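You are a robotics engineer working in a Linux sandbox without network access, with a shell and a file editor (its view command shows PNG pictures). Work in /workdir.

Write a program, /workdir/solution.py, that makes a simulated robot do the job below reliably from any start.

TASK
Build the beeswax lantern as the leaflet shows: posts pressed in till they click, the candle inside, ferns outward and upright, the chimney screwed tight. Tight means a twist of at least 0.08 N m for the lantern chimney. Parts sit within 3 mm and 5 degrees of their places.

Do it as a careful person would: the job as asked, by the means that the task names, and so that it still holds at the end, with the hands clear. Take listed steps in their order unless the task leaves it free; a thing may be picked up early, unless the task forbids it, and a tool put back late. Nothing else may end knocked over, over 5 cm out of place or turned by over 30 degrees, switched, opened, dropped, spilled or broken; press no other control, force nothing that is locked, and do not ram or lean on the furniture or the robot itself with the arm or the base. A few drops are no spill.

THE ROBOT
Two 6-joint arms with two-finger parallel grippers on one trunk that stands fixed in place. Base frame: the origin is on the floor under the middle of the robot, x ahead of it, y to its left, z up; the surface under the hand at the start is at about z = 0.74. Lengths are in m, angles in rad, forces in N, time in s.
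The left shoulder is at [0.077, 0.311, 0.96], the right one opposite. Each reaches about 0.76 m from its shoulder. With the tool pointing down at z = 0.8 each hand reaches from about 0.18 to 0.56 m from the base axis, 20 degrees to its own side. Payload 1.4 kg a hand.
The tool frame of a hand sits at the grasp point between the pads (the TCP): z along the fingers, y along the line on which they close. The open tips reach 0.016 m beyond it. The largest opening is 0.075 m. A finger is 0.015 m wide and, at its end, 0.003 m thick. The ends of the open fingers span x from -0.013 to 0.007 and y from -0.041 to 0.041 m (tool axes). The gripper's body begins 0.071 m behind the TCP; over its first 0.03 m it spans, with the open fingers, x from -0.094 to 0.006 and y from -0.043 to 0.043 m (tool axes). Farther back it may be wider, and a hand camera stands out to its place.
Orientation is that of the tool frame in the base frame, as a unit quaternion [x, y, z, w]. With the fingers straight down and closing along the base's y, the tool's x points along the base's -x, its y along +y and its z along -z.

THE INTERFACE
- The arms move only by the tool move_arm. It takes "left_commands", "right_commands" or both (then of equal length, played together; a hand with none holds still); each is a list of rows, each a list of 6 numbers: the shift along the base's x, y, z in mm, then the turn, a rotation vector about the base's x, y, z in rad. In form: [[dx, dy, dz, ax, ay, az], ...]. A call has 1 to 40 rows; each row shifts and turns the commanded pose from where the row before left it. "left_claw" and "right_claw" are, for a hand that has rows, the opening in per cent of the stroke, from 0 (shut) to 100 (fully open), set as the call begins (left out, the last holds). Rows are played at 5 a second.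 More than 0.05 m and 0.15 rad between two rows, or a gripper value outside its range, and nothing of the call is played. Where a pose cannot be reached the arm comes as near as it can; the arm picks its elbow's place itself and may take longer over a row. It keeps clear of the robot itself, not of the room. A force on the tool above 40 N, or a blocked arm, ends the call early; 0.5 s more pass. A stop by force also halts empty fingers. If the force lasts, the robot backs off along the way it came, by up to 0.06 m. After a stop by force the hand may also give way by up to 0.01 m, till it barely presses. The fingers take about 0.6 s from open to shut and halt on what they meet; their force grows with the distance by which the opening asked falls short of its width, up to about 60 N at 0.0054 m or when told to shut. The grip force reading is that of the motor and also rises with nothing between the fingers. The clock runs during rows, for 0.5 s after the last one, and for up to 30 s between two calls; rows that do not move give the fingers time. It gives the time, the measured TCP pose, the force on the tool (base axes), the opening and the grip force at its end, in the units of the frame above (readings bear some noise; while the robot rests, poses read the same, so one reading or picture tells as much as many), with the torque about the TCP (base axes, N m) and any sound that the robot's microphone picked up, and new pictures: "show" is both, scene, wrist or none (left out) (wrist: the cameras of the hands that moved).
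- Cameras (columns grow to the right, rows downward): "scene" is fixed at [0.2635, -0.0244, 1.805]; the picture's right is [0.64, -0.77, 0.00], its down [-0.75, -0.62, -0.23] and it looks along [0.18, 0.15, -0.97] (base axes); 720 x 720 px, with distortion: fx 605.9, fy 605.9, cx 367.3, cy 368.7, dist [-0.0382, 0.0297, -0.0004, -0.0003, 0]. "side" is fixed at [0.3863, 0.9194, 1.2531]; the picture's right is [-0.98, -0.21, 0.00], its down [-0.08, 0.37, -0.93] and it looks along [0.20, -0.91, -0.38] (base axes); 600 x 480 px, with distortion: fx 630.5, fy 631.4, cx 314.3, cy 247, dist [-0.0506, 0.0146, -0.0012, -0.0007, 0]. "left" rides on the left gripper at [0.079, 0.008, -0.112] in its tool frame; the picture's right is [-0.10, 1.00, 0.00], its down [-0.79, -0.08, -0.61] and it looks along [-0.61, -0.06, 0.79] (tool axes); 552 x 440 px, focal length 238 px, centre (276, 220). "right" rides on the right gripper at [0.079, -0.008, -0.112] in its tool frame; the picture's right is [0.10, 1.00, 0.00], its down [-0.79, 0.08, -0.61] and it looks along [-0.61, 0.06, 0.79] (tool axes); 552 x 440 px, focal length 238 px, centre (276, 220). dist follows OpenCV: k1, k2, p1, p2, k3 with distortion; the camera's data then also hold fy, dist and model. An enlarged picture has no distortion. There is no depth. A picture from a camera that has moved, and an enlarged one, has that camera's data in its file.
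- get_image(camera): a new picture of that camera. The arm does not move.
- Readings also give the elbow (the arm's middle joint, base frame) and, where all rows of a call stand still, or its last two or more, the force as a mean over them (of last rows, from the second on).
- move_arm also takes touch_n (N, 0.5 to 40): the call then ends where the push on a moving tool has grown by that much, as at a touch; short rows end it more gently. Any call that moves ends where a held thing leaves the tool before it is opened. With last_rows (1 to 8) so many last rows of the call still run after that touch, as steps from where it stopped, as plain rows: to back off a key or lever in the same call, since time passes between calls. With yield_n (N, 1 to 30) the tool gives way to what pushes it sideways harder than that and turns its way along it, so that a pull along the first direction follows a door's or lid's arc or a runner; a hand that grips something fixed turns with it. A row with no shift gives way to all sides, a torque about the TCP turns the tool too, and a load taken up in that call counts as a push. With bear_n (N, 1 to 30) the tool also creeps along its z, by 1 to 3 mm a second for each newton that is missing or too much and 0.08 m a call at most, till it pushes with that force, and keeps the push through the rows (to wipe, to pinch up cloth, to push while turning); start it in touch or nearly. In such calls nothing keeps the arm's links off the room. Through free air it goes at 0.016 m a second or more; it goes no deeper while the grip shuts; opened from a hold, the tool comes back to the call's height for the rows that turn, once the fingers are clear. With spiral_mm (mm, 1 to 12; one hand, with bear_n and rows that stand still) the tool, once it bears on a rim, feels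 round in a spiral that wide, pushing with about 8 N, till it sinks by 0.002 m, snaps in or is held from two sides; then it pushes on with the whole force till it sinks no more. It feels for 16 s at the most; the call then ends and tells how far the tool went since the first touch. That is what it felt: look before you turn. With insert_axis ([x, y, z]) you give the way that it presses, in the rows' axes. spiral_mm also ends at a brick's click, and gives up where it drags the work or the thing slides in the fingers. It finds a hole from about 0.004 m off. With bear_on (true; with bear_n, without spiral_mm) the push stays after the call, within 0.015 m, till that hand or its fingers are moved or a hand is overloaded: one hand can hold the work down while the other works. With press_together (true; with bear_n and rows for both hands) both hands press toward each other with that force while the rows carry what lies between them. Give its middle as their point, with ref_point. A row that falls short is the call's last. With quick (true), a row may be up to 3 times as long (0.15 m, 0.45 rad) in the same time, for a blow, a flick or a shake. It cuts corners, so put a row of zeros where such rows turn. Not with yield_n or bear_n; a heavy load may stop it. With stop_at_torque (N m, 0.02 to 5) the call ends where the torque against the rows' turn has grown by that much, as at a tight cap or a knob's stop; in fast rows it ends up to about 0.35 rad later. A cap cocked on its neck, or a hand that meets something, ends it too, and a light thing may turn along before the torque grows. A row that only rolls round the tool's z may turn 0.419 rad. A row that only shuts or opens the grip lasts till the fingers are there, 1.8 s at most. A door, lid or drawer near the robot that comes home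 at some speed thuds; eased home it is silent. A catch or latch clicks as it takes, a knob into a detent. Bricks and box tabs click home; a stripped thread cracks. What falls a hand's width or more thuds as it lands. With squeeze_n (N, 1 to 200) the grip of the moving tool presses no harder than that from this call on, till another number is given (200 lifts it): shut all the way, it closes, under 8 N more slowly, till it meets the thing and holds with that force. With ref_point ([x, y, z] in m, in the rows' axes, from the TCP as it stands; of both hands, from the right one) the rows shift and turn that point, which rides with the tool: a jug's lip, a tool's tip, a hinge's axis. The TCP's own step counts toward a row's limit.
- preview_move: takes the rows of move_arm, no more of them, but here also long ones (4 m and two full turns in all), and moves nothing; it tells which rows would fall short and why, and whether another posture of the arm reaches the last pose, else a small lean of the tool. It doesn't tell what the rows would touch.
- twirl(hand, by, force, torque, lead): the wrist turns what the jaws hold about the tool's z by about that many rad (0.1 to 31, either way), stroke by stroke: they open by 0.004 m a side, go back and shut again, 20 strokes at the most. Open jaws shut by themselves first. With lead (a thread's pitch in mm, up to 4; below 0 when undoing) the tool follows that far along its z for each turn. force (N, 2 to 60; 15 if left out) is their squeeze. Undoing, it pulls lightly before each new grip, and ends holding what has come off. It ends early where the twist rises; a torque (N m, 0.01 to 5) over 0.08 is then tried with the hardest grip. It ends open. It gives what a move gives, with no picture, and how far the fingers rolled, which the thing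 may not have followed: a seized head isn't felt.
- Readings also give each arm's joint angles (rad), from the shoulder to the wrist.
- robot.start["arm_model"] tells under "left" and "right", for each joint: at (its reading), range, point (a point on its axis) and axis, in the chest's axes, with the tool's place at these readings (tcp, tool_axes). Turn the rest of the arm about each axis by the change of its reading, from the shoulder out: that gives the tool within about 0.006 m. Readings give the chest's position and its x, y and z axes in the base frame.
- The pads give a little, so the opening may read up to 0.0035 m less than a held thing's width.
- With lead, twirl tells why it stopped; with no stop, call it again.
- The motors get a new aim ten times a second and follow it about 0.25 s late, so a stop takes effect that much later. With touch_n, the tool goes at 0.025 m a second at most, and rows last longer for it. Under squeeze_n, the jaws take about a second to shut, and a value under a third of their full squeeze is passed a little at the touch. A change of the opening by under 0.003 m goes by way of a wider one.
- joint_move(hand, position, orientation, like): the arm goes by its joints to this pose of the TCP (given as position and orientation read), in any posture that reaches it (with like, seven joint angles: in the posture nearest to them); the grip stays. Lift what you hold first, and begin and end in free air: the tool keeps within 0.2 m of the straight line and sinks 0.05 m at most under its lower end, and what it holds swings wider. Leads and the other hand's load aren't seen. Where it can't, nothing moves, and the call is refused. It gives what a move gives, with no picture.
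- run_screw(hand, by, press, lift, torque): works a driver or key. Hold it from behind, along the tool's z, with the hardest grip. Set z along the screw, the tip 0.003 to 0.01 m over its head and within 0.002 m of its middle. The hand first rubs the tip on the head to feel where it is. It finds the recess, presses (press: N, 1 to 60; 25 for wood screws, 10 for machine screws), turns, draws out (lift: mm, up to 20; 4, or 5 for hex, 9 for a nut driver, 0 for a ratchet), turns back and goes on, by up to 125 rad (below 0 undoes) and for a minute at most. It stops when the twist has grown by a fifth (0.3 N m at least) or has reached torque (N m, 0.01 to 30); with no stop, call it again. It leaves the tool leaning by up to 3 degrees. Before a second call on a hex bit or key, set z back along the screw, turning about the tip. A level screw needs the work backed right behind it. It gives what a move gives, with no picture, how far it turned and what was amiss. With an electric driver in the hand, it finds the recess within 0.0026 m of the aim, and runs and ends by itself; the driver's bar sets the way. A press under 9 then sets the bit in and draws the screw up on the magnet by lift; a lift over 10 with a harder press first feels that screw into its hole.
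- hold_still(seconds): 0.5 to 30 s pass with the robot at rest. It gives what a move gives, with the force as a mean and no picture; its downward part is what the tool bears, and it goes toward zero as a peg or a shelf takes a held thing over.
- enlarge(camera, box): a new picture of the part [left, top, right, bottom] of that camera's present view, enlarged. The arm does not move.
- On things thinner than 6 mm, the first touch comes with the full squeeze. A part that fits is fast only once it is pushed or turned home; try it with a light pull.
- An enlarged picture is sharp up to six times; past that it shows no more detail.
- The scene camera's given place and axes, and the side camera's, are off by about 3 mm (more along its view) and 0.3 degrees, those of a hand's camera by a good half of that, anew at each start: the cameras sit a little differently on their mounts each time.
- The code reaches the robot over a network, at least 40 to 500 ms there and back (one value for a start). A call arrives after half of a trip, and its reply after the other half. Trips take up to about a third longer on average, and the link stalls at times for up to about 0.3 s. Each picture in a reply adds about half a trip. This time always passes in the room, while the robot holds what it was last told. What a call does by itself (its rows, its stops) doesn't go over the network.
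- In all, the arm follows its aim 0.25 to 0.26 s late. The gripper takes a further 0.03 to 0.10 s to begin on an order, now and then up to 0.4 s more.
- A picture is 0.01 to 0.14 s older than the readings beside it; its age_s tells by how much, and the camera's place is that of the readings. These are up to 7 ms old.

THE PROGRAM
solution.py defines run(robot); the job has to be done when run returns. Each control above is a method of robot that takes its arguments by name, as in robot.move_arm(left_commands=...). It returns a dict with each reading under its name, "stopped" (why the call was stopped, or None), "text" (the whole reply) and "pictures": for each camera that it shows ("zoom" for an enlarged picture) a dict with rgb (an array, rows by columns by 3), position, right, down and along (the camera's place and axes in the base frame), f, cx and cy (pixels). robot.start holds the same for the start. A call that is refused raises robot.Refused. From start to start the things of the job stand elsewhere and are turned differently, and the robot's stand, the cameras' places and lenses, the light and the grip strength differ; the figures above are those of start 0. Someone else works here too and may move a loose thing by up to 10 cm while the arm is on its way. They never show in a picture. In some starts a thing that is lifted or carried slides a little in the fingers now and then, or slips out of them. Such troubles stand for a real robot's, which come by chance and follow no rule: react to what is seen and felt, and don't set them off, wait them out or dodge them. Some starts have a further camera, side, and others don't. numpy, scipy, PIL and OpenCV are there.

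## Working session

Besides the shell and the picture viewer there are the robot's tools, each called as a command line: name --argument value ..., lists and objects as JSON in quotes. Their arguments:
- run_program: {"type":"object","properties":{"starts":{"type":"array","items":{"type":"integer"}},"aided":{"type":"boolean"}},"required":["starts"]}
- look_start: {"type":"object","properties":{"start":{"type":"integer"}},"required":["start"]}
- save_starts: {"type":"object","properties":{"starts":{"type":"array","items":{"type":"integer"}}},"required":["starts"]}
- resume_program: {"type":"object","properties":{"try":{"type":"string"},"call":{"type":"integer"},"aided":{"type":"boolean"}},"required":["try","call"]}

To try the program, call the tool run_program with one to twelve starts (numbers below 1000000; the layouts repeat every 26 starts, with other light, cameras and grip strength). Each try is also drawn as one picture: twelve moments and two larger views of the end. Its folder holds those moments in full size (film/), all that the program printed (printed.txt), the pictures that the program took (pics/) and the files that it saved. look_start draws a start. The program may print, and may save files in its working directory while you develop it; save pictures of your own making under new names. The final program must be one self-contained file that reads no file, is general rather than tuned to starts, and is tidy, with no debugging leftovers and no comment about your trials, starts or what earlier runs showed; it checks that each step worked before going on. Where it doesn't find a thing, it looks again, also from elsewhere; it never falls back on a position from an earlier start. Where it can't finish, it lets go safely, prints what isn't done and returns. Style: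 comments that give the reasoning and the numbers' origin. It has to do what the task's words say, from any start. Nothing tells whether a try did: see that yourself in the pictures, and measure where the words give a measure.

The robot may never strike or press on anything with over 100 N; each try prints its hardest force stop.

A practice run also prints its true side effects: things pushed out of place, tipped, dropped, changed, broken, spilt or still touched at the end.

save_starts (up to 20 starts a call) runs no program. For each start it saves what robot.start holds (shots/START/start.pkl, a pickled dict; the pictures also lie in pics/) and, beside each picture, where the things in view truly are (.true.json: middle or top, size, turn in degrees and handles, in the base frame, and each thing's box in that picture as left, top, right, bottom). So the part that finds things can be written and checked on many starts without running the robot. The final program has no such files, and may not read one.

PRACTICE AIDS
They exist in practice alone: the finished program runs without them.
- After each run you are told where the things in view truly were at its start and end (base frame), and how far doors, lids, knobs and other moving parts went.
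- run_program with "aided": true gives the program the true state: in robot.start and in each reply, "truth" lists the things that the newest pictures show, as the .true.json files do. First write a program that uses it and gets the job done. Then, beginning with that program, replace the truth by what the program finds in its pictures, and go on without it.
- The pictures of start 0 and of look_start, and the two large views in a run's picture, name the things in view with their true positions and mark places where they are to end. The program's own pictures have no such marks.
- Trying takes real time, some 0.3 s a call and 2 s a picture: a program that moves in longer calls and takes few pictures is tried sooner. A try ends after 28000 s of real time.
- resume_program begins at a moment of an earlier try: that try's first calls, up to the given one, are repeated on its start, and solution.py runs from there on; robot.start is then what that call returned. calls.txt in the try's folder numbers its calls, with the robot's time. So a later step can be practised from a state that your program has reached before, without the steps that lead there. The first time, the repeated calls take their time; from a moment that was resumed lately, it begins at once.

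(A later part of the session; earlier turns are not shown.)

run_program --starts '[0]'

```text
start 0: the program ran to its end; ended at 94 s after 77 calls; force stops 0; side effects: none; picture: runs/007_start0/film.png
truly, at the start (base frame, m): lantern base middle [0.443, -0.037, 0.753], turned 44.0 degrees; votive candle middle [0.748, -0.224, 0.765], turned -90.0 degrees; beeswax pane middle [0.412, -0.276, 0.8], turned -88.0 degrees; beeswax pane middle [0.452, -0.274, 0.8], turned -88.0 degrees; beeswax pane middle [0.492, -0.273, 0.8], turned -88.0 degrees; beeswax pane middle [0.532, -0.272, 0.8], turned -88.0 degrees; lantern roof middle [0.587, 0.19, 0.746], turned 162.0 degrees; lantern post middle [0.457, 0.25, 0.814], turned -90.0 degrees; lantern post middle [0.457, 0.202, 0.814], turned -90.0 degrees; lantern post middle [0.457, 0.154, 0.814], turned -90.0 degrees; lantern post middle [0.456, 0.106, 0.814], turned -90.0 degrees; lantern chimney middle [0.589, -0.1, 0.762], turned -167.0 degrees; pane holder middle [0.472, -0.274, 0.753], turned -88.0 degrees; post holder middle [0.457, 0.178, 0.75], turned -90.0 degrees; roof rest middle [0.603, 0.355, 0.746], turned -90.0 degrees
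truly, at the end (base frame, m): lantern base middle [0.443, -0.037, 0.753], turned 44.0 degrees; votive candle middle [0.748, -0.224, 0.765], turned -90.0 degrees; beeswax pane middle [0.412, -0.276, 0.8], turned -88.0 degrees; beeswax pane middle [0.452, -0.274, 0.8], turned -88.0 degrees; beeswax pane middle [0.492, -0.273, 0.8], turned -88.0 degrees; beeswax pane middle [0.532, -0.272, 0.8], turned -88.0 degrees; lantern roof middle [0.587, 0.19, 0.746], turned 162.0 degrees; lantern post middle [0.457, 0.25, 0.814], turned -90.0 degrees; lantern post middle [0.457, 0.202, 0.814], turned -90.0 degrees; lantern post middle [0.457, 0.154, 0.814], turned -90.0 degrees; lantern post middle [0.456, 0.106, 0.814], turned -90.0 degrees; lantern chimney middle [0.589, -0.1, 0.762], turned -167.0 degrees; pane holder middle [0.472, -0.274, 0.753], turned -88.0 degrees; post holder middle [0.457, 0.178, 0.75], turned -90.0 degrees; roof rest middle [0.603, 0.355, 0.746], turned -90.0 degrees
```

```bash
cd /workdir; R=$(ls -d runs/* | tail -1); cut -c1-400 $R/out.txt
```

```text
2  true [472.  -70.7 858.8] read-cmd [-3.  -0.6  2.7] [  3. -19.  23.  -7.   5.   7.] F [-2.8 -1.2 -0.5] w 0.062 0.1  
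look (np.float64(0.7612110258239072), np.float64(410.0)) [ 4.8 -1.2 -4.2  7.4 18.6 51.8]
[[-1.5, -1.6, -4.7], [-0.1, -0.8, 0.1], [-0.0, 0.7, -0.0], [-0.1, -0.6, -0.4]]
[[0.3, 0.2, 0.0], [-1.2, -1.3, -0.1], [1.0, -0.9, 0.0], [0.3, -0.3, -0.2]]
[[1.5, -0.1, 2.4], [-0.5, -0.1, -1.7], [0.3, 0.1, -1.9], [-0.5, 0.5, 1.0]]
[[1.0, 0.8, 0.6], [-0.3, -0.6, -0.3], [0.3, -1.4, -0.5], [0.4, -0.9, -1.1]]
[[0.3, -0.3, -0.7], [-0.1, -0.6, -0.7], [0.4, -0.7, 0.2], [0.9, -0.4, 1.0]]
[[-0.1, 2.7, 1.8], [1.4, -0.1, 1.2], [-2.8, -1.9, -2.7], [-0.4, -0.9, -1.5]]
[[0.0, 0.6, 1.1], [-0.5, -0.3, -0.4], [2.0, 0.7, 0.6], [-0.9, -0.4, -0.6]]
[[-0.4, -0.1, 0.3], [-0.5, -0.1, -0.8], [-0.3, 0.2, 0.1], [0.7, 0.2, 0.9]]
[[-0.5, -2.5, -1.0], [-0.6, -0.7, -0.2], [-0.2, -0.4, 0.6], [1.7, -0.0, 0.5]]
[[1.0, -0.6, -0.3], [0.3, -1.0, 1.1], [-0.9, -0.7, -0.0], [0.2, -0.2, -0.8]]
{1: array([ 0.0018,  0.0095,  0.0002, -0.0052,  0.0028,  0.0014]), -1: array([-0.0017, -0.0151,  0.0006, -0.0025, -0.0016, -0.0045])}
desc [ 1.5 -0.1  0.4] [ 0.14 -0.39 -0.08]
desc [1.4 0.3 0.6] [ 0.25 -0.32 -0.17]
desc [-0.1 -1.   1.2] [-0.06 -0.04 -0.22]
desc [ 1.6 -0.2  1.3] [ 0.07 -0.31  0.09]
desc [-0.5 -0.9 -0.6] [0.01 0.05 0.06]
desc [-0.9 -1.3 -1.7] [-0.24  0.32 -0.28]
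desc [ 0.1 -1.   0.5] [-0.24  0.24  0.06]
desc [2.8 0.5 2. ] [ 0.32 -0.75  0.06]
desc [ 1.  -0.2  1.5] [ 0.12 -0.26 -0.22]
desc [-2.1 -1.8 -3.4] [-0.36  0.69  0.09]
desc [ 0.4 -0.4 -0. ] [ 0.02 -0.   -0.06]
desc [ 0.8 -0.5 -0.1] [-0.   -0.14 -0.14]
{'stopped': None, 'text': 'every row is in reach', 'every row is in reach': '', 'pictures': {}}
look (np.float64(0.7815232958432075), np.float64(333.0)) [-0.6 -0.6  0.6  0.2  2.1  0.7]
64  true [474.9 -71.5 794.2] read-cmd [-1.  -0.9 -5.2] [-1.  9.  5. -7. -1.  2.] F [ 2.2  2.7 -0.5] w 0.062 0.0  
65 touch true [475.5 -71.2 792. ] read-cmd [-0.2 -0.3 41. ] [  1. -69. -43. 114.   2.  -4.] F [-0.5 -0.9  0.3] w 0.062 0.0 stopped in row 5 (right hand): the force on the tool changed by as much as was asked; the commanded pose now lies on the row's line, as far along as the tool got ["stopped in row 5 (right hand): the force on the tool changed by as much as was asked; the commanded pose now lies
66 wait true [475.5 -71.1 792. ] read-cmd [-0.2 -0.2 41. ] [  1. -69. -43. 114.   2.  -3.] F [-0.6 -1.1 -0.4] w 0.062 0.1  
67 shut true [475.5 -71.1 792. ] read-cmd [ 0.2 -0.3  0. ] [-1. -2.  4. -4. -0. -1.] F [-0.8 -1.4 -0.4] w 0.0 45.8  
69 lift true [471.9 -73.1 797. ] read-cmd [ -3.5  -2.3 -10.2] [-1. 20.  4. -1. -0. -1.] F [-0.4  0.3 -1.3] w 0.0 46.2  
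70 lift true [472.4 -72.8 813.7] read-cmd [-2.8 -2.4 -8.5] [-1. 16.  5. -1. -0. -1.] F [ 0.7  0.4 -1. ] w 0.0 45.8  
71 lift true [473.1 -72.4 828.7] read-cmd [-2.3 -1.8 -8.5] [-1. 18.  2.  1. -0. -1.] F [-0.1 -0.9 -0.4] w 0.0 46.2  
72 lift true [473.5 -72.1 843.2] read-cmd [-1.7 -1.9 -9. ] [-2. 19.  1.  0. -0. -2.] F [-0.1  0.5 -0.8] w 0.0 46.0  
74 carry true [357. -70. 851.] read-cmd [-0.1 -0.6 -2.4] [ 0. 10. -6.  6.  3. -3.] F [ 3.8  1.8 -0.1] w 0.0 46.0  
75 down true [359.4 -68.1 800.4] read-cmd [2.5 1.2 7.1] [ -0. -17.  -6.  10.   3.   4.] F [0.1 0.  1.2] w 0.0 46.1  
76 open true [357.8 -69.2 797.8] read-cmd [0.9 0.2 4.5] [  0. -15.   3.   2.   3.   4.] F [-1.1 -1.6  0.4] w 0.0623 0.1  
77 up true [355.5 -70.6 888.4] read-cmd [-1.5 -1.6 -5.1] [-0. 11.  4.  1.  3.  2.] F [ 0.1  0.1 -0.9] w 0.0623 0.2  
```

```bash
cd /workdir && ls -la && wc -l src/*.py lib.py dev.py solution.py && cat src/00_head.py src/10_geometry.py
```

```text
total 140
drwxr-xr-x  9 agent agent  4096 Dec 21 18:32 .
drwxr-xr-x 22 root  root   4096 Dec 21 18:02 ..
drwxr-xr-x  2 agent agent  4096 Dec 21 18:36 __pycache__
-rw-r--r--  1 agent agent  1777 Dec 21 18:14 dev.py
-rw-r--r--  1 agent agent  1624 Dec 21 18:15 exp.py
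-rw-r--r--  1 agent agent   934 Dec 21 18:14 k0.py
-rw-r--r--  1 agent agent  2523 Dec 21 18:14 kin.py
-rw-r--r--  1 agent agent  2045 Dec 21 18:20 lib.py
drwxr-xr-x  2 agent agent  4096 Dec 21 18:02 pics
drwxr-xr-x  9 agent agent  4096 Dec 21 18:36 runs
-rw-r--r--  1 agent agent   878 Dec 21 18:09 s2.py
drwxr-xr-x 42 agent agent  4096 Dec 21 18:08 shots
-rw-r--r--  1 agent agent  2809 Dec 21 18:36 solution.py
drwxr-xr-x  2 agent agent  4096 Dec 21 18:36 src
drwxr-xr-x  3 agent agent  4096 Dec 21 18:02 start0
-rw-r--r--  1 agent agent   763 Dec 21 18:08 sumry.py
-rw-r--r--  1 agent agent 48223 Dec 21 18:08 sumry.txt
-rw-r--r--  1 agent agent   925 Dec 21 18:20 t1.py
-rw-r--r--  1 agent agent   887 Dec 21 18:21 t2.py
-rw-r--r--  1 agent agent  1813 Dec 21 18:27 t3.py
-rw-r--r--  1 agent agent  2319 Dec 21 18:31 t4.py
-rw-r--r--  1 agent agent  3162 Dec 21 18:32 t5.py
drwxr-xr-x  2 agent agent  4096 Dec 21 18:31 v
   12 src/00_head.py
  172 src/10_geometry.py
  116 src/20_shapes.py
  118 src/25_parts.py
  302 src/30_vision.py
  163 src/40_hand.py
   35 lib.py
   40 dev.py
   45 solution.py
 1003 total
"""Builds the beeswax lantern."""
import itertools
import math

import cv2
import numpy as np
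from numpy.linalg import norm
from scipy.linalg import block_diag
from scipy.spatial import ConvexHull
from scipy.spatial.transform import Rotation


# ---------------------------------------------------------------------------
# Poses and the arms' kinematics
# ---------------------------------------------------------------------------
TABLE = 0.74
SIDE = {"left": 1.0, "right": -1.0}
OTHER = {"left": "right", "right": "left"}
DEG = np.pi / 180
UPRIGHT = np.array([0.0, 0.0, 1.0])
POINT_DOWN = np.diag([-1.0, 1.0, -1.0])     # the tool's axes with the fingers down

# Link lengths and joint ranges as robot.start["arm_model"] gives them.
UPPER_ARM = 0.264
FOREARM = np.hypot(0.245, 0.06)
FOREARM_BEND = np.arctan2(0.06, 0.245)
WRIST_DROP = 0.074
WRIST_TO_TCP = np.array([0.044, 0.0, 0.1663])
JOINT_LOW = np.array([-2.583, -1.536, 0.035, -1.536, 0.035, -2.059])
JOINT_HIGH = np.array([3.019, 2.059, 3.054, 1.536, 3.107, 2.059])


def rot_x(a):
    c, s = math.cos(a), math.sin(a)
    return np.array([[1, 0, 0], [0, c, -s], [0, s, c]])


def rot_y(a):
    c, s = math.cos(a), math.sin(a)
    return np.array([[c, 0, s], [0, 1, 0], [-s, 0, c]])


def rot_z(a):
    c, s = math.cos(a), math.sin(a)
    return np.array([[c, -s, 0], [s, c, 0], [0, 0, 1]])


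def rotation(vector):
    return cv2.Rodrigues(np.asarray(vector, float))[0]


def rotation_vector(R):
    return Rotation.from_matrix(R).as_rotvec()


def pose(R=None, p=(0, 0, 0)):
    T = np.eye(4)
    if R is not None:
        T[:3, :3] = R
    T[:3, 3] = p
    return T


def shift(x=0.0, y=0.0, z=0.0):
    return pose(None, (x, y, z))


def standing(x, y, yaw, z=TABLE):
    return pose(rot_z(yaw), (x, y, z))


def inverse(T):
    return pose(T[:3, :3].T, -T[:3, :3].T @ T[:3, 3])


def apply(T, points):
    return np.asarray(points) @ T[:3, :3].T + T[:3, 3]


def nudge(step):
    """The pose of a small step: three shifts, then a rotation vector."""
    return pose(rotation(step[3:]), step[:3])


def step_of(T):
    return np.concatenate([T[:3, 3], rotation_vector(T[:3, :3])])


def gap(A, B):
    """Distance and angle between two poses."""
    return norm(A[:3, 3] - B[:3, 3]), norm(rotation_vector(A[:3, :3].T @ B[:3, :3]))


def between(A, B, part):
    turn = rotation_vector(B[:3, :3] @ A[:3, :3].T)
    return pose(rotation(turn * part) @ A[:3, :3], A[:3, 3] + (B[:3, 3] - A[:3, 3]) * part)


def yaw_of(T):
    return math.atan2(T[1, 0] - T[0, 1], T[0, 0] + T[1, 1])


def lean_of(T):
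    return math.acos(min(1.0, max(-1.0, T[2, 2])))


def wrap(angle, period=2 * np.pi):
    return (angle + period / 2) % period - period / 2


def unit(v):
    return v / np.maximum(norm(v, axis=-1, keepdims=True), 1e-12)


def tool_axes(heading, tilt):
    """Fingers tilted from straight down toward `heading`; they close level."""
    return rot_z(heading) @ rot_y(-tilt) @ POINT_DOWN


def shoulder(hand):
    return np.array([0.06, 0.3 * SIDE[hand], 0.96])


def bearing(hand, point):
    d = np.asarray(point)[:2] - shoulder(hand)[:2]
    return math.atan2(d[1], d[0])


def chain(hand, q):
    """The tool's pose, and a point on and the direction of each joint's axis."""
    s = SIDE[hand]
    R1 = rot_z(-s * q[0])
    p2 = shoulder(hand) + R1[:, 0] * 0.02
    R2 = R1 @ rot_y(q[1])
    p3 = p2 + R2[:, 2] * UPPER_ARM
    R3 = R2 @ rot_y(q[2] - np.pi / 2)
    p4 = p3 + R3 @ (0.245, 0, 0.06)
    R4 = R3 @ rot_y(q[3] - np.pi / 2)
    p5 = p4 - R4[:, 2] * WRIST_DROP
    R5 = R4 @ rot_x(s * (q[4] - np.pi / 2))
    R = R5 @ rot_z(s * q[5]) @ POINT_DOWN
    points = np.array([shoulder(hand), p2, p3, p4, p5, p5])
    axes = np.array([-s * UPRIGHT, R1[:, 1], R1[:, 1], R1[:, 1], s * R4[:, 0], s * R5[:, 2]])
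    return pose(R, p5 + R @ WRIST_TO_TCP), points, axes


def forward(hand, q):
    return chain(hand, q)[0]


def jacobian(hand, q):
    """The TCP's shift and turn (base axes) for each joint's turn."""
    T, points, axes = chain(hand, q)
    return np.vstack([np.cross(axes, T[:3, 3] - points).T, axes.T])


def solve_joints(hand, T):
    """Joint angles (elbow up) for a tool pose, and the reach to spare in m."""
    s, R = SIDE[hand], T[:3, :3]
    w = T[:3, 3] - R @ WRIST_TO_TCP - shoulder(hand)
    swing = math.atan2(w[1], w[0])
    M = rot_z(-swing) @ R @ POINT_DOWN
    pitch = math.atan2(M[0, 2], M[2, 2])
    sway = -math.asin(min(1.0, max(-1.0, M[1, 2])))
    roll = math.atan2(M[1, 0], M[1, 1])
    r = math.hypot(w[0], w[1]) - 0.02 + WRIST_DROP * math.sin(pitch)
    z = w[2] + WRIST_DROP * math.cos(pitch)
    d = math.hypot(r, z)
    bend = math.acos(min(1.0, max(-1.0, (d * d - UPPER_ARM ** 2 - FOREARM ** 2) / (2 * UPPER_ARM * FOREARM))))
    q2 = math.atan2(r, z) - math.atan2(FOREARM * math.sin(bend), UPPER_ARM + FOREARM * math.cos(bend))
    q3 = bend + FOREARM_BEND
    q = np.array([-s * swing, q2, q3, pitch - q2 - q3 + np.pi, s * sway + np.pi / 2, s * roll])
    return q, UPPER_ARM + FOREARM - d


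def ease(hand, T):
    """How far a pose is inside the arm's range, in rad; below 0 it is out of reach.

    0.1 m of spare reach counts as 1 rad.
    """
    q, spare = solve_joints(hand, T)
    return min((q - JOINT_LOW).min(), (JOINT_HIGH - q).min(), spare * 10)
```

```bash
cd /workdir && cat src/20_shapes.py src/25_parts.py
```

```text
# ---------------------------------------------------------------------------
# Shapes: convex solids that hide things, and the edges that a picture shows
# ---------------------------------------------------------------------------
class Solid:
    """A convex body, as its corners and the planes round it."""

    def __init__(self, corners, planes=None):
        self.corners = np.asarray(corners, float)
        if planes is None:
            planes = np.unique(ConvexHull(self.corners).equations.round(6), axis=0)
        self.planes = planes
        self.middle = self.corners.mean(0)
        self.radius = norm(self.corners - self.middle, axis=1).max()

    def moved(self, T):
        normals = self.planes[:, :3] @ T[:3, :3].T
        return Solid(apply(T, self.corners), np.c_[normals, self.planes[:, 3] - normals @ T[:3, 3]])

    def hides(self, eye, points, grow):
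        """Whether the way from the eye to each point leads through the solid."""
        rays = points - eye
        length = norm(rays, axis=1)
        to_middle = self.middle - eye
        along = rays @ to_middle / length
        reach = self.radius + max(grow, 0) * 2
        near = (to_middle @ to_middle - along ** 2 < reach ** 2) & (along - reach < length)
        hidden = np.zeros(len(points), bool)
        if near.any():
            rate = rays[near] @ self.planes[:, :3].T
            rate[rate == 0] = 1e-12
            t = -(self.planes[:, :3] @ eye + self.planes[:, 3] - grow) / rate
            enter = np.where(rate < 0, t, 0).max(1)
            leave = np.where(rate > 0, t, 1).min(1)
            hidden[near] = enter < np.minimum(leave, 1)
        return hidden

    def clearance(self, points):
        """Distance of the points from the solid (a lower bound off its corners)."""
        return (points @ self.planes[:, :3].T + self.planes[:, 3]).max(1)


def block(x, y, z):
    return Solid(list(itertools.product(x, y, z)))


def ring_points(radius, z, count, centre=(0, 0)):
    a = np.arange(count) * 2 * np.pi / count
    return np.c_[centre[0] + radius * np.cos(a), centre[1] + radius * np.sin(a), np.full(count, z)]


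def drum(r0, z0, r1, z1, count=16):
    return Solid(np.vstack([ring_points(r0, z0, count), ring_points(r1, z1, count)]))


class Shape:
    """Edges as points with their direction, round flanks, and solids."""

    def __init__(self):
        self.points = np.zeros((0, 3))
        self.tangents = np.zeros((0, 3))
        self.weights = np.zeros(0)
        self.flanks = []
        self.solids = []

    def _add(self, points, tangents, weight):
        self.points = np.vstack([self.points, points])
        self.tangents = np.vstack([self.tangents, np.broadcast_to(tangents, points.shape)])
        self.weights = np.append(self.weights, np.broadcast_to(weight, len(points)))

    def line(self, a, b, spacing, weight=1.0):
        a, b = np.asarray(a, float), np.asarray(b, float)
        count = max(1, round(norm(b - a) / spacing))
        self._add(a + np.outer((np.arange(count) + 0.5) / count, b - a), unit(b - a), weight)

    def rectangle(self, x, y, z, spacing, weight=1.0):
        corners = [(x[0], y[0], z), (x[1], y[0], z), (x[1], y[1], z), (x[0], y[1], z)]
        for k in range(4):
            self.line(corners[k - 1], corners[k], spacing, weight)

    def circle(self, radius, z, count, centre=(0, 0), weight=1.0):
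        spokes = ring_points(1, 0, count)
        self._add(ring_points(radius, z, count, centre), np.cross(UPRIGHT, spokes), weight)

    def box(self, x, y, z, spacing, foot=1.0):
        """A block with its edges; `foot` weighs those that a shadow may blur."""
        self.solids.append(block(x, y, z))
        self.rectangle(x, y, z[1], spacing)
        if foot:
            self.rectangle(x, y, z[0], spacing, foot)
        for cx, cy in itertools.product(x, y):
            self.line((cx, cy, z[0]), (cx, cy, z[1]), spacing)

    def flank(self, radius, z0, z1, count):
        """An upright cylinder's two outlines, which depend on the viewpoint."""
        self.flanks.append((np.eye(4), radius, z0 + (np.arange(count) + 0.5) / count * (z1 - z0)))

    def include(self, other, T):
        self._add(apply(T, other.points), other.tangents @ T[:3, :3].T, other.weights)
        self.flanks += [(T @ F, radius, heights) for F, radius, heights in other.flanks]
        self.solids += [solid.moved(T) for solid in other.solids]
        return self

    def edges_from(self, eye):
        """Points, directions and weights of the edges, seen from `eye` (own axes)."""
        points, tangents, weights = [self.points], [self.tangents], [self.weights]
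        for F, radius, heights in self.flanks:
            e = apply(inverse(F), eye)
            spread = math.acos(min(1.0, radius / max(math.hypot(e[0], e[1]), 1e-9)))
            for a in math.atan2(e[1], e[0]) + np.array([-spread, spread]):
                line = np.c_[np.full((len(heights), 2), (radius * math.cos(a), radius * math.sin(a))), heights]
                points.append(apply(F, line))
                tangents.append(np.tile(F[:3, 2], (len(heights), 1)))
                weights.append(np.ones(len(heights)))
        return np.vstack(points), np.vstack(tangents), np.concatenate(weights)


# The parts' sizes in m, measured in enlarged pictures. Each part's origin is
# the middle of its underside, with z up.
CORNERS = [(1, 1), (-1, 1), (-1, -1), (1, -1)]
BASE_HALF, BASE_HEIGHT = 0.07, 0.026
SOCKET_AT = 0.052                   # sockets, pins and the roof's holes, from the middle
WELL_RADIUS, WELL_DEPTH = 0.0225, 0.006
POST_HALF, GROOVE_HALF, GROOVE_DEPTH = 0.009, 0.0032, 0.005
TENON_HALF, TENON = 0.0055, 0.012
POST_TOP, PIN_TOP, PIN_RADIUS = 0.122, 0.132, 0.0026
PANE_HALF, PANE_THICK, PANE_HEIGHT = 0.047, 0.005, 0.108
ROOF_HALF, ROOF_THICK, RING_TOP = 0.066, 0.010, 0.013
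RING_INNER, RING_OUTER = 0.0205, 0.027
CANDLE_RADIUS, CANDLE_HEIGHT = 0.022, 0.05
CHIMNEY_RADIUS, CHIMNEY_HEIGHT = 0.026, 0.044


def span(middle, half):
    return middle - half, middle + half


def base_shape():
    shape = Shape()
    shape.box(span(0, BASE_HALF), span(0, BASE_HALF), (0, BASE_HEIGHT), 0.005, foot=0.5)
    for sx, sy in CORNERS:
        x, y = sx * SOCKET_AT, sy * SOCKET_AT
        shape.rectangle(span(x, 0.0075), span(y, 0.0075), BASE_HEIGHT, 0.004)
    shape.circle(WELL_RADIUS + 0.001, BASE_HEIGHT, 28, weight=0.5)
    return shape


def post_shape():
    shape = Shape()
    for sx, sy in CORNERS:
        shape.box(sorted((sx * GROOVE_HALF, sx * POST_HALF)), sorted((sy * GROOVE_HALF, sy * POST_HALF)),
                  (TENON, POST_TOP), 0.008)
    core = span(0, POST_HALF - GROOVE_DEPTH)
    shape.solids.append(block(core, core, (TENON, POST_TOP)))
    shape.box(span(0, TENON_HALF), span(0, TENON_HALF), (0, TENON), 0.004)
    shape.flank(PIN_RADIUS, POST_TOP, PIN_TOP - 0.003, 3)
    return shape


def pane_shape():
    shape = Shape()
    shape.box(span(0, PANE_HALF), span(0, PANE_THICK / 2), (0, PANE_HEIGHT), 0.005)
    return shape


def roof_shape():
    shape = Shape()
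    shape.box(span(0, ROOF_HALF), span(0, ROOF_HALF), (0, ROOF_THICK), 0.005, foot=0.7)
    shape.circle(RING_OUTER, RING_TOP, 32)
    shape.circle(RING_INNER, ROOF_THICK + 0.001, 24, weight=0.5)
    for sx, sy in CORNERS:
        shape.circle(0.0033, ROOF_THICK, 8, (sx * SOCKET_AT, sy * SOCKET_AT))
    return shape


def candle_shape():
    shape = Shape()
    shape.solids.append(drum(CANDLE_RADIUS, 0, CANDLE_RADIUS, CANDLE_HEIGHT, 24))
    shape.circle(CANDLE_RADIUS, 0, 32)
    shape.circle(CANDLE_RADIUS, CANDLE_HEIGHT, 32)
    shape.circle(0.0195, CANDLE_HEIGHT, 32, weight=0.5)
    shape.flank(CANDLE_RADIUS, 0, CANDLE_HEIGHT, 12)
    return shape


def chimney_shape():
    shape = Shape()
    shape.solids += [drum(CHIMNEY_RADIUS, 0.007, CHIMNEY_RADIUS, 0.023, 24), drum(0.025, 0.035, 0.001, CHIMNEY_HEIGHT, 24)]
    shape.circle(CHIMNEY_RADIUS, 0.007, 32)
    shape.circle(CHIMNEY_RADIUS, 0.023, 32)
    shape.circle(0.025, 0.035, 32)
    shape.flank(CHIMNEY_RADIUS, 0.007, 0.023, 8)
    return shape


def post_holder_shape():
    shape = Shape()
    shape.box(span(0, 0.095), span(0, 0.026), (0, 0.02), 0.006, foot=0.5)
    return shape


def pane_holder_shape():
    shape = Shape()
    shape.box(span(0, 0.04), span(0, 0.08), (0, 0.026), 0.006, foot=0.5)
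    return shape


SHAPES = {"base": base_shape(), "post": post_shape(), "pane": pane_shape(), "roof": roof_shape(),
          "candle": candle_shape(), "chimney": chimney_shape(),
          "post holder": post_holder_shape(), "pane holder": pane_holder_shape()}


def finger_solids(side):
    """One finger in the tool's axes, with its pad in the plane y = 0.

    It is a plate that widens toward -x and thickens outward from the tip to
    the gripper's body; sizes as an enlarged picture of the hand shows them.
    """
    levels = [(0.016, -0.009, 0.003, 0.003), (-0.012, -0.030, 0.005, 0.007),
              (-0.040, -0.052, 0.007, 0.016), (-0.062, -0.092, 0.008, 0.025), (-0.072, -0.092, 0.008, 0.025)]
    slices = [[(x, side * y, z) for x in (x0, x1) for y in (0, thick)] for z, x0, x1, thick in levels]
    return [Solid(a + b) for a, b in zip(slices, slices[1:])]


FINGERS = {side: finger_solids(side) for side in (1, -1)}
PALM = [block((-0.094, 0.008), (-0.047, 0.047), (-0.098, -0.071)),
        block((-0.092, -0.014), (-0.031, 0.031), (-0.2, -0.098))]


def gripper_shape(opening):
    shape = Shape()
    shape.solids = PALM + [s.moved(shift(y=side * opening / 2)) for side in FINGERS for s in FINGERS[side]]
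    return shape
```

```bash
cd /workdir && cat src/30_vision.py
```

```text
# ---------------------------------------------------------------------------
# Measuring: shapes are fitted to the edges in pictures
# ---------------------------------------------------------------------------
class Frame:
    """A pose (in its parent's axes) that a fit may change, and how sure it is.

    `spread` holds the standard deviations of three shifts and three turns in
    the frame's own axes, or their covariance; None fixes the frame.
    """

    def __init__(self, T, spread=None, parent=None):
        self.T = T.copy()
        self.expected = T.copy()
        self.spread = np.diag(np.square(spread)) if np.ndim(spread) == 1 else spread
        self.doubt = self.spread
        self.parent = parent

    def world(self):
        return self.T if self.parent is None else self.parent.world() @ self.T

    def lineage(self):
        return [self] + (self.parent.lineage() if self.parent else [])


class View:
    """A picture and the frame of the camera that took it."""

    def __init__(self, picture, frame):
        self.frame = frame
        self.f, self.cx, self.cy = picture["f"], picture["cx"], picture["cy"]
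        image = picture["rgb"]
        if "dist" in picture:
            K = np.array([[self.f, 0, self.cx], [0, picture["fy"], self.cy], [0, 0, 1]])
            ideal = np.array([[self.f, 0, self.cx], [0, self.f, self.cy], [0, 0, 1]])
            image = cv2.undistort(image, K, np.asarray(picture["dist"], float), None, ideal)
        self.image = cv2.GaussianBlur(image.astype(np.float32), (0, 0), 0.7)
        self.height, self.width = image.shape[:2]

    def project(self, points):
        """Pixels and depths of points in the base frame."""
        local = apply(inverse(self.frame.world()), points)
        depth = np.maximum(local[..., 2], 1e-3)
        return local[..., :2] / depth[..., None] * self.f + (self.cx, self.cy), depth

    def on_level(self, pixels, z):
        """Where the rays through these pixels meet the height z."""
        C = self.frame.world()
        pixels = np.asarray(pixels, float)
        rays = np.concatenate([(pixels - (self.cx, self.cy)) / self.f, np.ones_like(pixels[..., :1])], -1)
        rays = rays @ C[:3, :3].T
        return C[:3, 3] + rays * ((z - C[2, 3]) / rays[..., 2:])

    def inside(self, pixels, margin=3):
        return ((pixels >= margin) & (pixels < (self.width - margin, self.height - margin))).all(-1)

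    def colours(self, pixels):
        """The colours at a two-dimensional array of places (pixel middles lie at .5)."""
        pixels = (pixels - 0.5).astype(np.float32)
        return cv2.remap(self.image, pixels, None, cv2.INTER_LINEAR, borderMode=cv2.BORDER_REPLICATE)


def camera_pose(picture):
    axes = np.column_stack([picture["right"], picture["down"], picture["along"]])
    u, _, vt = np.linalg.svd(axes)
    return pose(u @ vt, picture["position"])


class Body:
    """A shape at a frame. `margin` widens it where it only hides other things."""

    def __init__(self, shape, frame, margin=0.0005):
        self.shape, self.frame, self.margin = shape, frame, margin


def unhidden(eye, points, bodies, owner=None):
    """Which points (base frame) no body hides from the eye."""
    seen = np.ones(len(points), bool)
    for body in bodies:
        back = inverse(body.frame.world())
        local_eye, local = apply(back, eye), apply(back, points)
        # A body's own edges lie on its surface, so it is taken a little smaller.
        grow = -0.0002 if body is owner else body.margin
        for solid in body.shape.solids:
            seen &= ~solid.hides(local_eye, local, grow)
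    return seen


class Edges:
    """The edge points of one body that one view should show."""

    def __init__(self, view, body, screens):
        self.view, self.body = view, body
        T, eye = body.frame.world(), view.frame.world()[:3, 3]
        points, tangents, weights = body.shape.edges_from(apply(inverse(T), eye))
        world = apply(T, points)
        pixels, depth = view.project(world)
        # An edge that runs nearly along the line of sight has no direction in the picture.
        across = norm(np.cross(tangents @ T[:3, :3].T, unit(world - eye)), axis=1)
        keep = view.inside(pixels) & (depth > 0.02) & (across > 0.25)
        keep[keep] = unhidden(eye, world[keep], screens, body)
        self.points, self.tangents, self.weights = points[keep], tangents[keep], weights[keep]
        self.found = self.pixels = self.normals = np.zeros((0, 2))
        self.strength = np.zeros(0)

    def place(self):
        T = self.body.frame.world()
        self.world = apply(T, self.points)
        self.pixels, self.depth = self.view.project(self.world)
        ahead = self.view.project(apply(T, self.points + self.tangents * 1e-4))[0]
        along = unit(ahead - self.pixels)
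        self.normals = np.c_[-along[:, 1], along[:, 0]]

    def search(self, reach):
        """Finds for each point the clearest colour step within `reach` (m) across it."""
        self.place()
        window = np.clip(reach * self.view.f / self.depth, 1.2, 30)
        half = int(window.max() * 2) + 4
        offsets = np.arange(-half, half + 1) * 0.5
        along = np.c_[self.normals[:, 1], -self.normals[:, 0]]
        line = self.pixels[:, None] + self.normals[:, None] * offsets[None, :, None]
        profile = sum(self.view.colours(line + along[:, None] * s) for s in (-2, -1, 0, 1, 2)) / 5
        step = norm(profile[:, 2:] - profile[:, :-2], axis=2)
        # A step counts relative to the brightness round it, so that dark parts keep their edges.
        contrast = (step / (profile[:, 1:-1].mean(2) + 25))[:, 1:-1]
        offsets = offsets[2:-2]
        left, middle, right = step[:, :-2], step[:, 1:-1], step[:, 2:]
        peak = (middle >= left) & (middle > right) & (abs(offsets) <= window[:, None])
        clear = contrast / (contrast + 0.12)
        merit = np.where(peak, clear * np.exp(-0.5 * (offsets / window[:, None] * 1.3) ** 2), 0)
        best, rows = merit.argmax(1), np.arange(len(merit))
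        a, b, c = left[rows, best], middle[rows, best], right[rows, best]
        offset = offsets[best] + 0.25 * np.clip((a - c) / np.minimum(a - 2 * b + c, -1e-6), -1, 1)
        self.found = self.pixels + self.normals * offset[:, None]
        self.strength = np.where(merit[rows, best] > 0, np.clip(contrast[rows, best] / 0.1 - 0.25, 0, 1), 0)
        self.window = window

    def misses(self):
        return ((self.found - self.pixels) * self.normals).sum(1)

    def slopes(self, frames):
        """How each point moves across its edge as each free frame is nudged."""
        C = self.view.frame.world()
        flat = (self.pixels - (self.view.cx, self.view.cy)) / self.view.f
        push = np.c_[self.normals, -(self.normals * flat).sum(1)] * (self.view.f / self.depth)[:, None]
        push = push @ C[:3, :3].T
        J = np.zeros((len(push), 6 * len(frames)))
        for k, frame in enumerate(frames):
            sign = (frame in self.body.frame.lineage()) - (frame in self.view.frame.lineage())
            if sign:
                T = frame.world()
                own = push @ T[:3, :3]
                J[:, 6 * k:6 * k + 6] = sign * np.c_[own, np.cross(apply(inverse(T), self.world), own)]
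        return J


def fit(views, bodies, screens=(), reaches=(0.004, 0.0025, 0.0015, 0.001, 0.0007)):
    """Moves the free frames till the bodies' edges lie on those in the views.

    Returns the Edges of each view and body, from which `support` tells how
    well a body was found. Each free frame gets `doubt`, its covariance.
    """
    frames = []
    for item in list(views) + list(bodies):
        frames += [f for f in item.frame.lineage() if f.spread is not None and f not in frames]
    prior = block_diag(*[np.linalg.inv(f.spread) for f in frames])
    screens = list(bodies) + list(screens)
    sets = []
    for stage, reach in enumerate(reaches):
        if stage % 2 == 0:
            sets = [Edges(view, body, screens) for view in views for body in bodies]
            sets = [edges for edges in sets if len(edges.points)]
        for edges in sets:
            edges.search(reach)
        for _ in range(4):
            H = prior
            g = prior @ np.concatenate([-step_of(inverse(f.expected) @ f.T) for f in frames])
            for edges in sets:
                edges.place()
                miss = edges.misses()
                # Cauchy weights drop the points that caught a foreign edge.
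                weight = edges.weights * edges.strength / (1 + (miss / (0.35 * edges.window)) ** 2)
                # Errors along one edge go together, so a point counts as if 1 px off.
                weight = weight / np.maximum(1.0, 0.3 * edges.window) ** 2
                J = edges.slopes(frames)
                H = H + J.T @ (J * weight[:, None])
                g = g + J.T @ (miss * weight)
            change = np.linalg.solve(H, g)
            for k, frame in enumerate(frames):
                frame.T = frame.T @ nudge(change[6 * k:6 * k + 6])
    doubt = np.linalg.inv(H)
    for k, frame in enumerate(frames):
        frame.doubt = doubt[6 * k:6 * k + 6, 6 * k:6 * k + 6]
    for edges in sets:
        edges.place()
    return sets


def support(sets, body=None):
    """The share of the expected edges that were found in place, and their number."""
    hits = total = 0.0
    for edges in sets:
        if body is None or edges.body is body:
            close = abs(edges.misses()) < np.maximum(0.8, 0.0004 * edges.view.f / edges.depth)
            hits += (edges.weights * edges.strength * close).sum()
            total += edges.weights.sum()
    return hits / max(total, 1e-9), total


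def edge_maps(image):
    """For eight directions, how clear a colour step across that direction each pixel has."""
    gx = cv2.Sobel(image, cv2.CV_32F, 1, 0, scale=1 / 8)
    gy = cv2.Sobel(image, cv2.CV_32F, 0, 1, scale=1 / 8)
    xx, yy, xy = (gx * gx).sum(2), (gy * gy).sum(2), (gx * gy).sum(2)
    total = xx + yy + 1e-6
    contrast = np.sqrt(total) / (image.mean(2) + 25)
    clear = contrast / (contrast + 0.15)
    maps = []
    for a in np.arange(8) * np.pi / 8:
        c, s = math.cos(a), math.sin(a)
        share = (c * c * xx + s * s * yy + 2 * c * s * xy) / total
        maps.append((clear * share ** 4).astype(np.float32))
    return maps


def seek(view, bodies, screens, frame, tries=40, keep=3, grain=0.001):
    """Likely poses of a frame that is too far off for `fit` to catch, best first.

    Poses are drawn from the frame's spread. Each one's edges are slid across
    the picture, reduced to `grain` m a pixel, to where they match best.
    """
    start = frame.T.copy()
    sets = [Edges(view, body, list(bodies) + list(screens)) for body in bodies]
    sets = [edges for edges in sets if len(edges.points)]
    if not sets:
        return [start]
    for edges in sets:
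        edges.place()
    scale = min(1.0, np.median(np.concatenate([e.depth for e in sets])) / view.f / grain)
    root = np.linalg.cholesky(frame.spread)
    sway = np.concatenate([norm(e.slopes([frame]) @ root, axis=1) for e in sets])
    reach = int(np.clip(2.5 * np.percentile(sway, 80) * scale, 3, 60))
    small = cv2.resize(view.image, None, fx=scale, fy=scale, interpolation=cv2.INTER_AREA)
    pad = 2 * reach + 1
    maps = np.array([cv2.copyMakeBorder(m, pad, pad, pad, pad, cv2.BORDER_CONSTANT, value=float(m.mean()) * 2)
                     for m in edge_maps(small)])
    windows = np.lib.stride_tricks.sliding_window_view(maps, (pad, pad), axis=(1, 2))
    weights = np.concatenate([e.weights for e in sets])
    chance = np.random.default_rng(0)
    chosen = chance.permutation(len(weights))[:400]
    found = []
    for attempt in range(tries):
        drawn = root @ chance.normal(size=6) * (attempt > 0)
        frame.T = start @ nudge(drawn)
        for edges in sets:
            edges.place()
        pixels = np.vstack([e.pixels for e in sets])
        normals = np.vstack([e.normals for e in sets])
        if attempt == 0:
            home = pixels.mean(0)
        recentre = home - pixels.mean(0)
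        corner = np.floor((pixels[chosen] + recentre) * scale).astype(int) + pad - reach
        corner = np.clip(corner, 0, np.array(windows.shape[2:0:-1]) - 1)
        bins = np.round(np.arctan2(normals[chosen, 1], normals[chosen, 0]) / (np.pi / 8)).astype(int) % 8
        score = np.tensordot(weights[chosen].astype(np.float32), windows[bins, corner[:, 1], corner[:, 0]], 1)
        row, column = np.unravel_index(score.argmax(), score.shape)
        slide = recentre + (np.array([column, row]) - reach) / scale
        # The pose that the spread makes likeliest among those that slide the edges so.
        J = np.vstack([e.slopes([frame]) for e in sets]) * scale * 0.3
        prior = np.linalg.inv(frame.spread)
        change = np.linalg.solve(J.T @ J + prior, J.T @ (normals @ slide) * scale * 0.3 - prior @ drawn)
        found.append((score.max(), (pixels.mean(0) + slide) * scale, frame.T @ nudge(change)))
    frame.T = start
    found.sort(key=lambda item: -item[0])
    best = []
    for item in found:
        if len(best) < keep and item[0] > 0.8 * found[0][0] and all(norm(item[1] - b[1]) > 2.5 for b in best):
            best.append(item)
    return [item[2] for item in best]


def locate(views, bodies, screens, frame, **search):
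    """Seeks a frame in the first view, then fits all views; keeps the best outcome."""
    frames = [f for item in list(views) + list(bodies) for f in item.frame.lineage()]
    before = [f.T.copy() for f in frames]
    moving = [b for b in bodies if (frame in b.frame.lineage()) != (frame in views[0].frame.lineage())]
    rest = [b for b in bodies if b not in moving]
    best = None
    for guess in seek(views[0], moving, rest + list(screens), frame, **search):
        for f, T in zip(frames, before):
            f.T = T.copy()
        frame.T = guess
        sets = fit(views, bodies, screens)
        share, count = support([e for e in sets if e.body in moving])
        if best is None or share * count > best[0]:
            best = share * count, sets, [(f.T, f.doubt) for f in frames]
    for f, (T, doubt) in zip(frames, best[2]):
        f.T, f.doubt = T, doubt
    for edges in best[1]:
        edges.place()
    return best[1]
```

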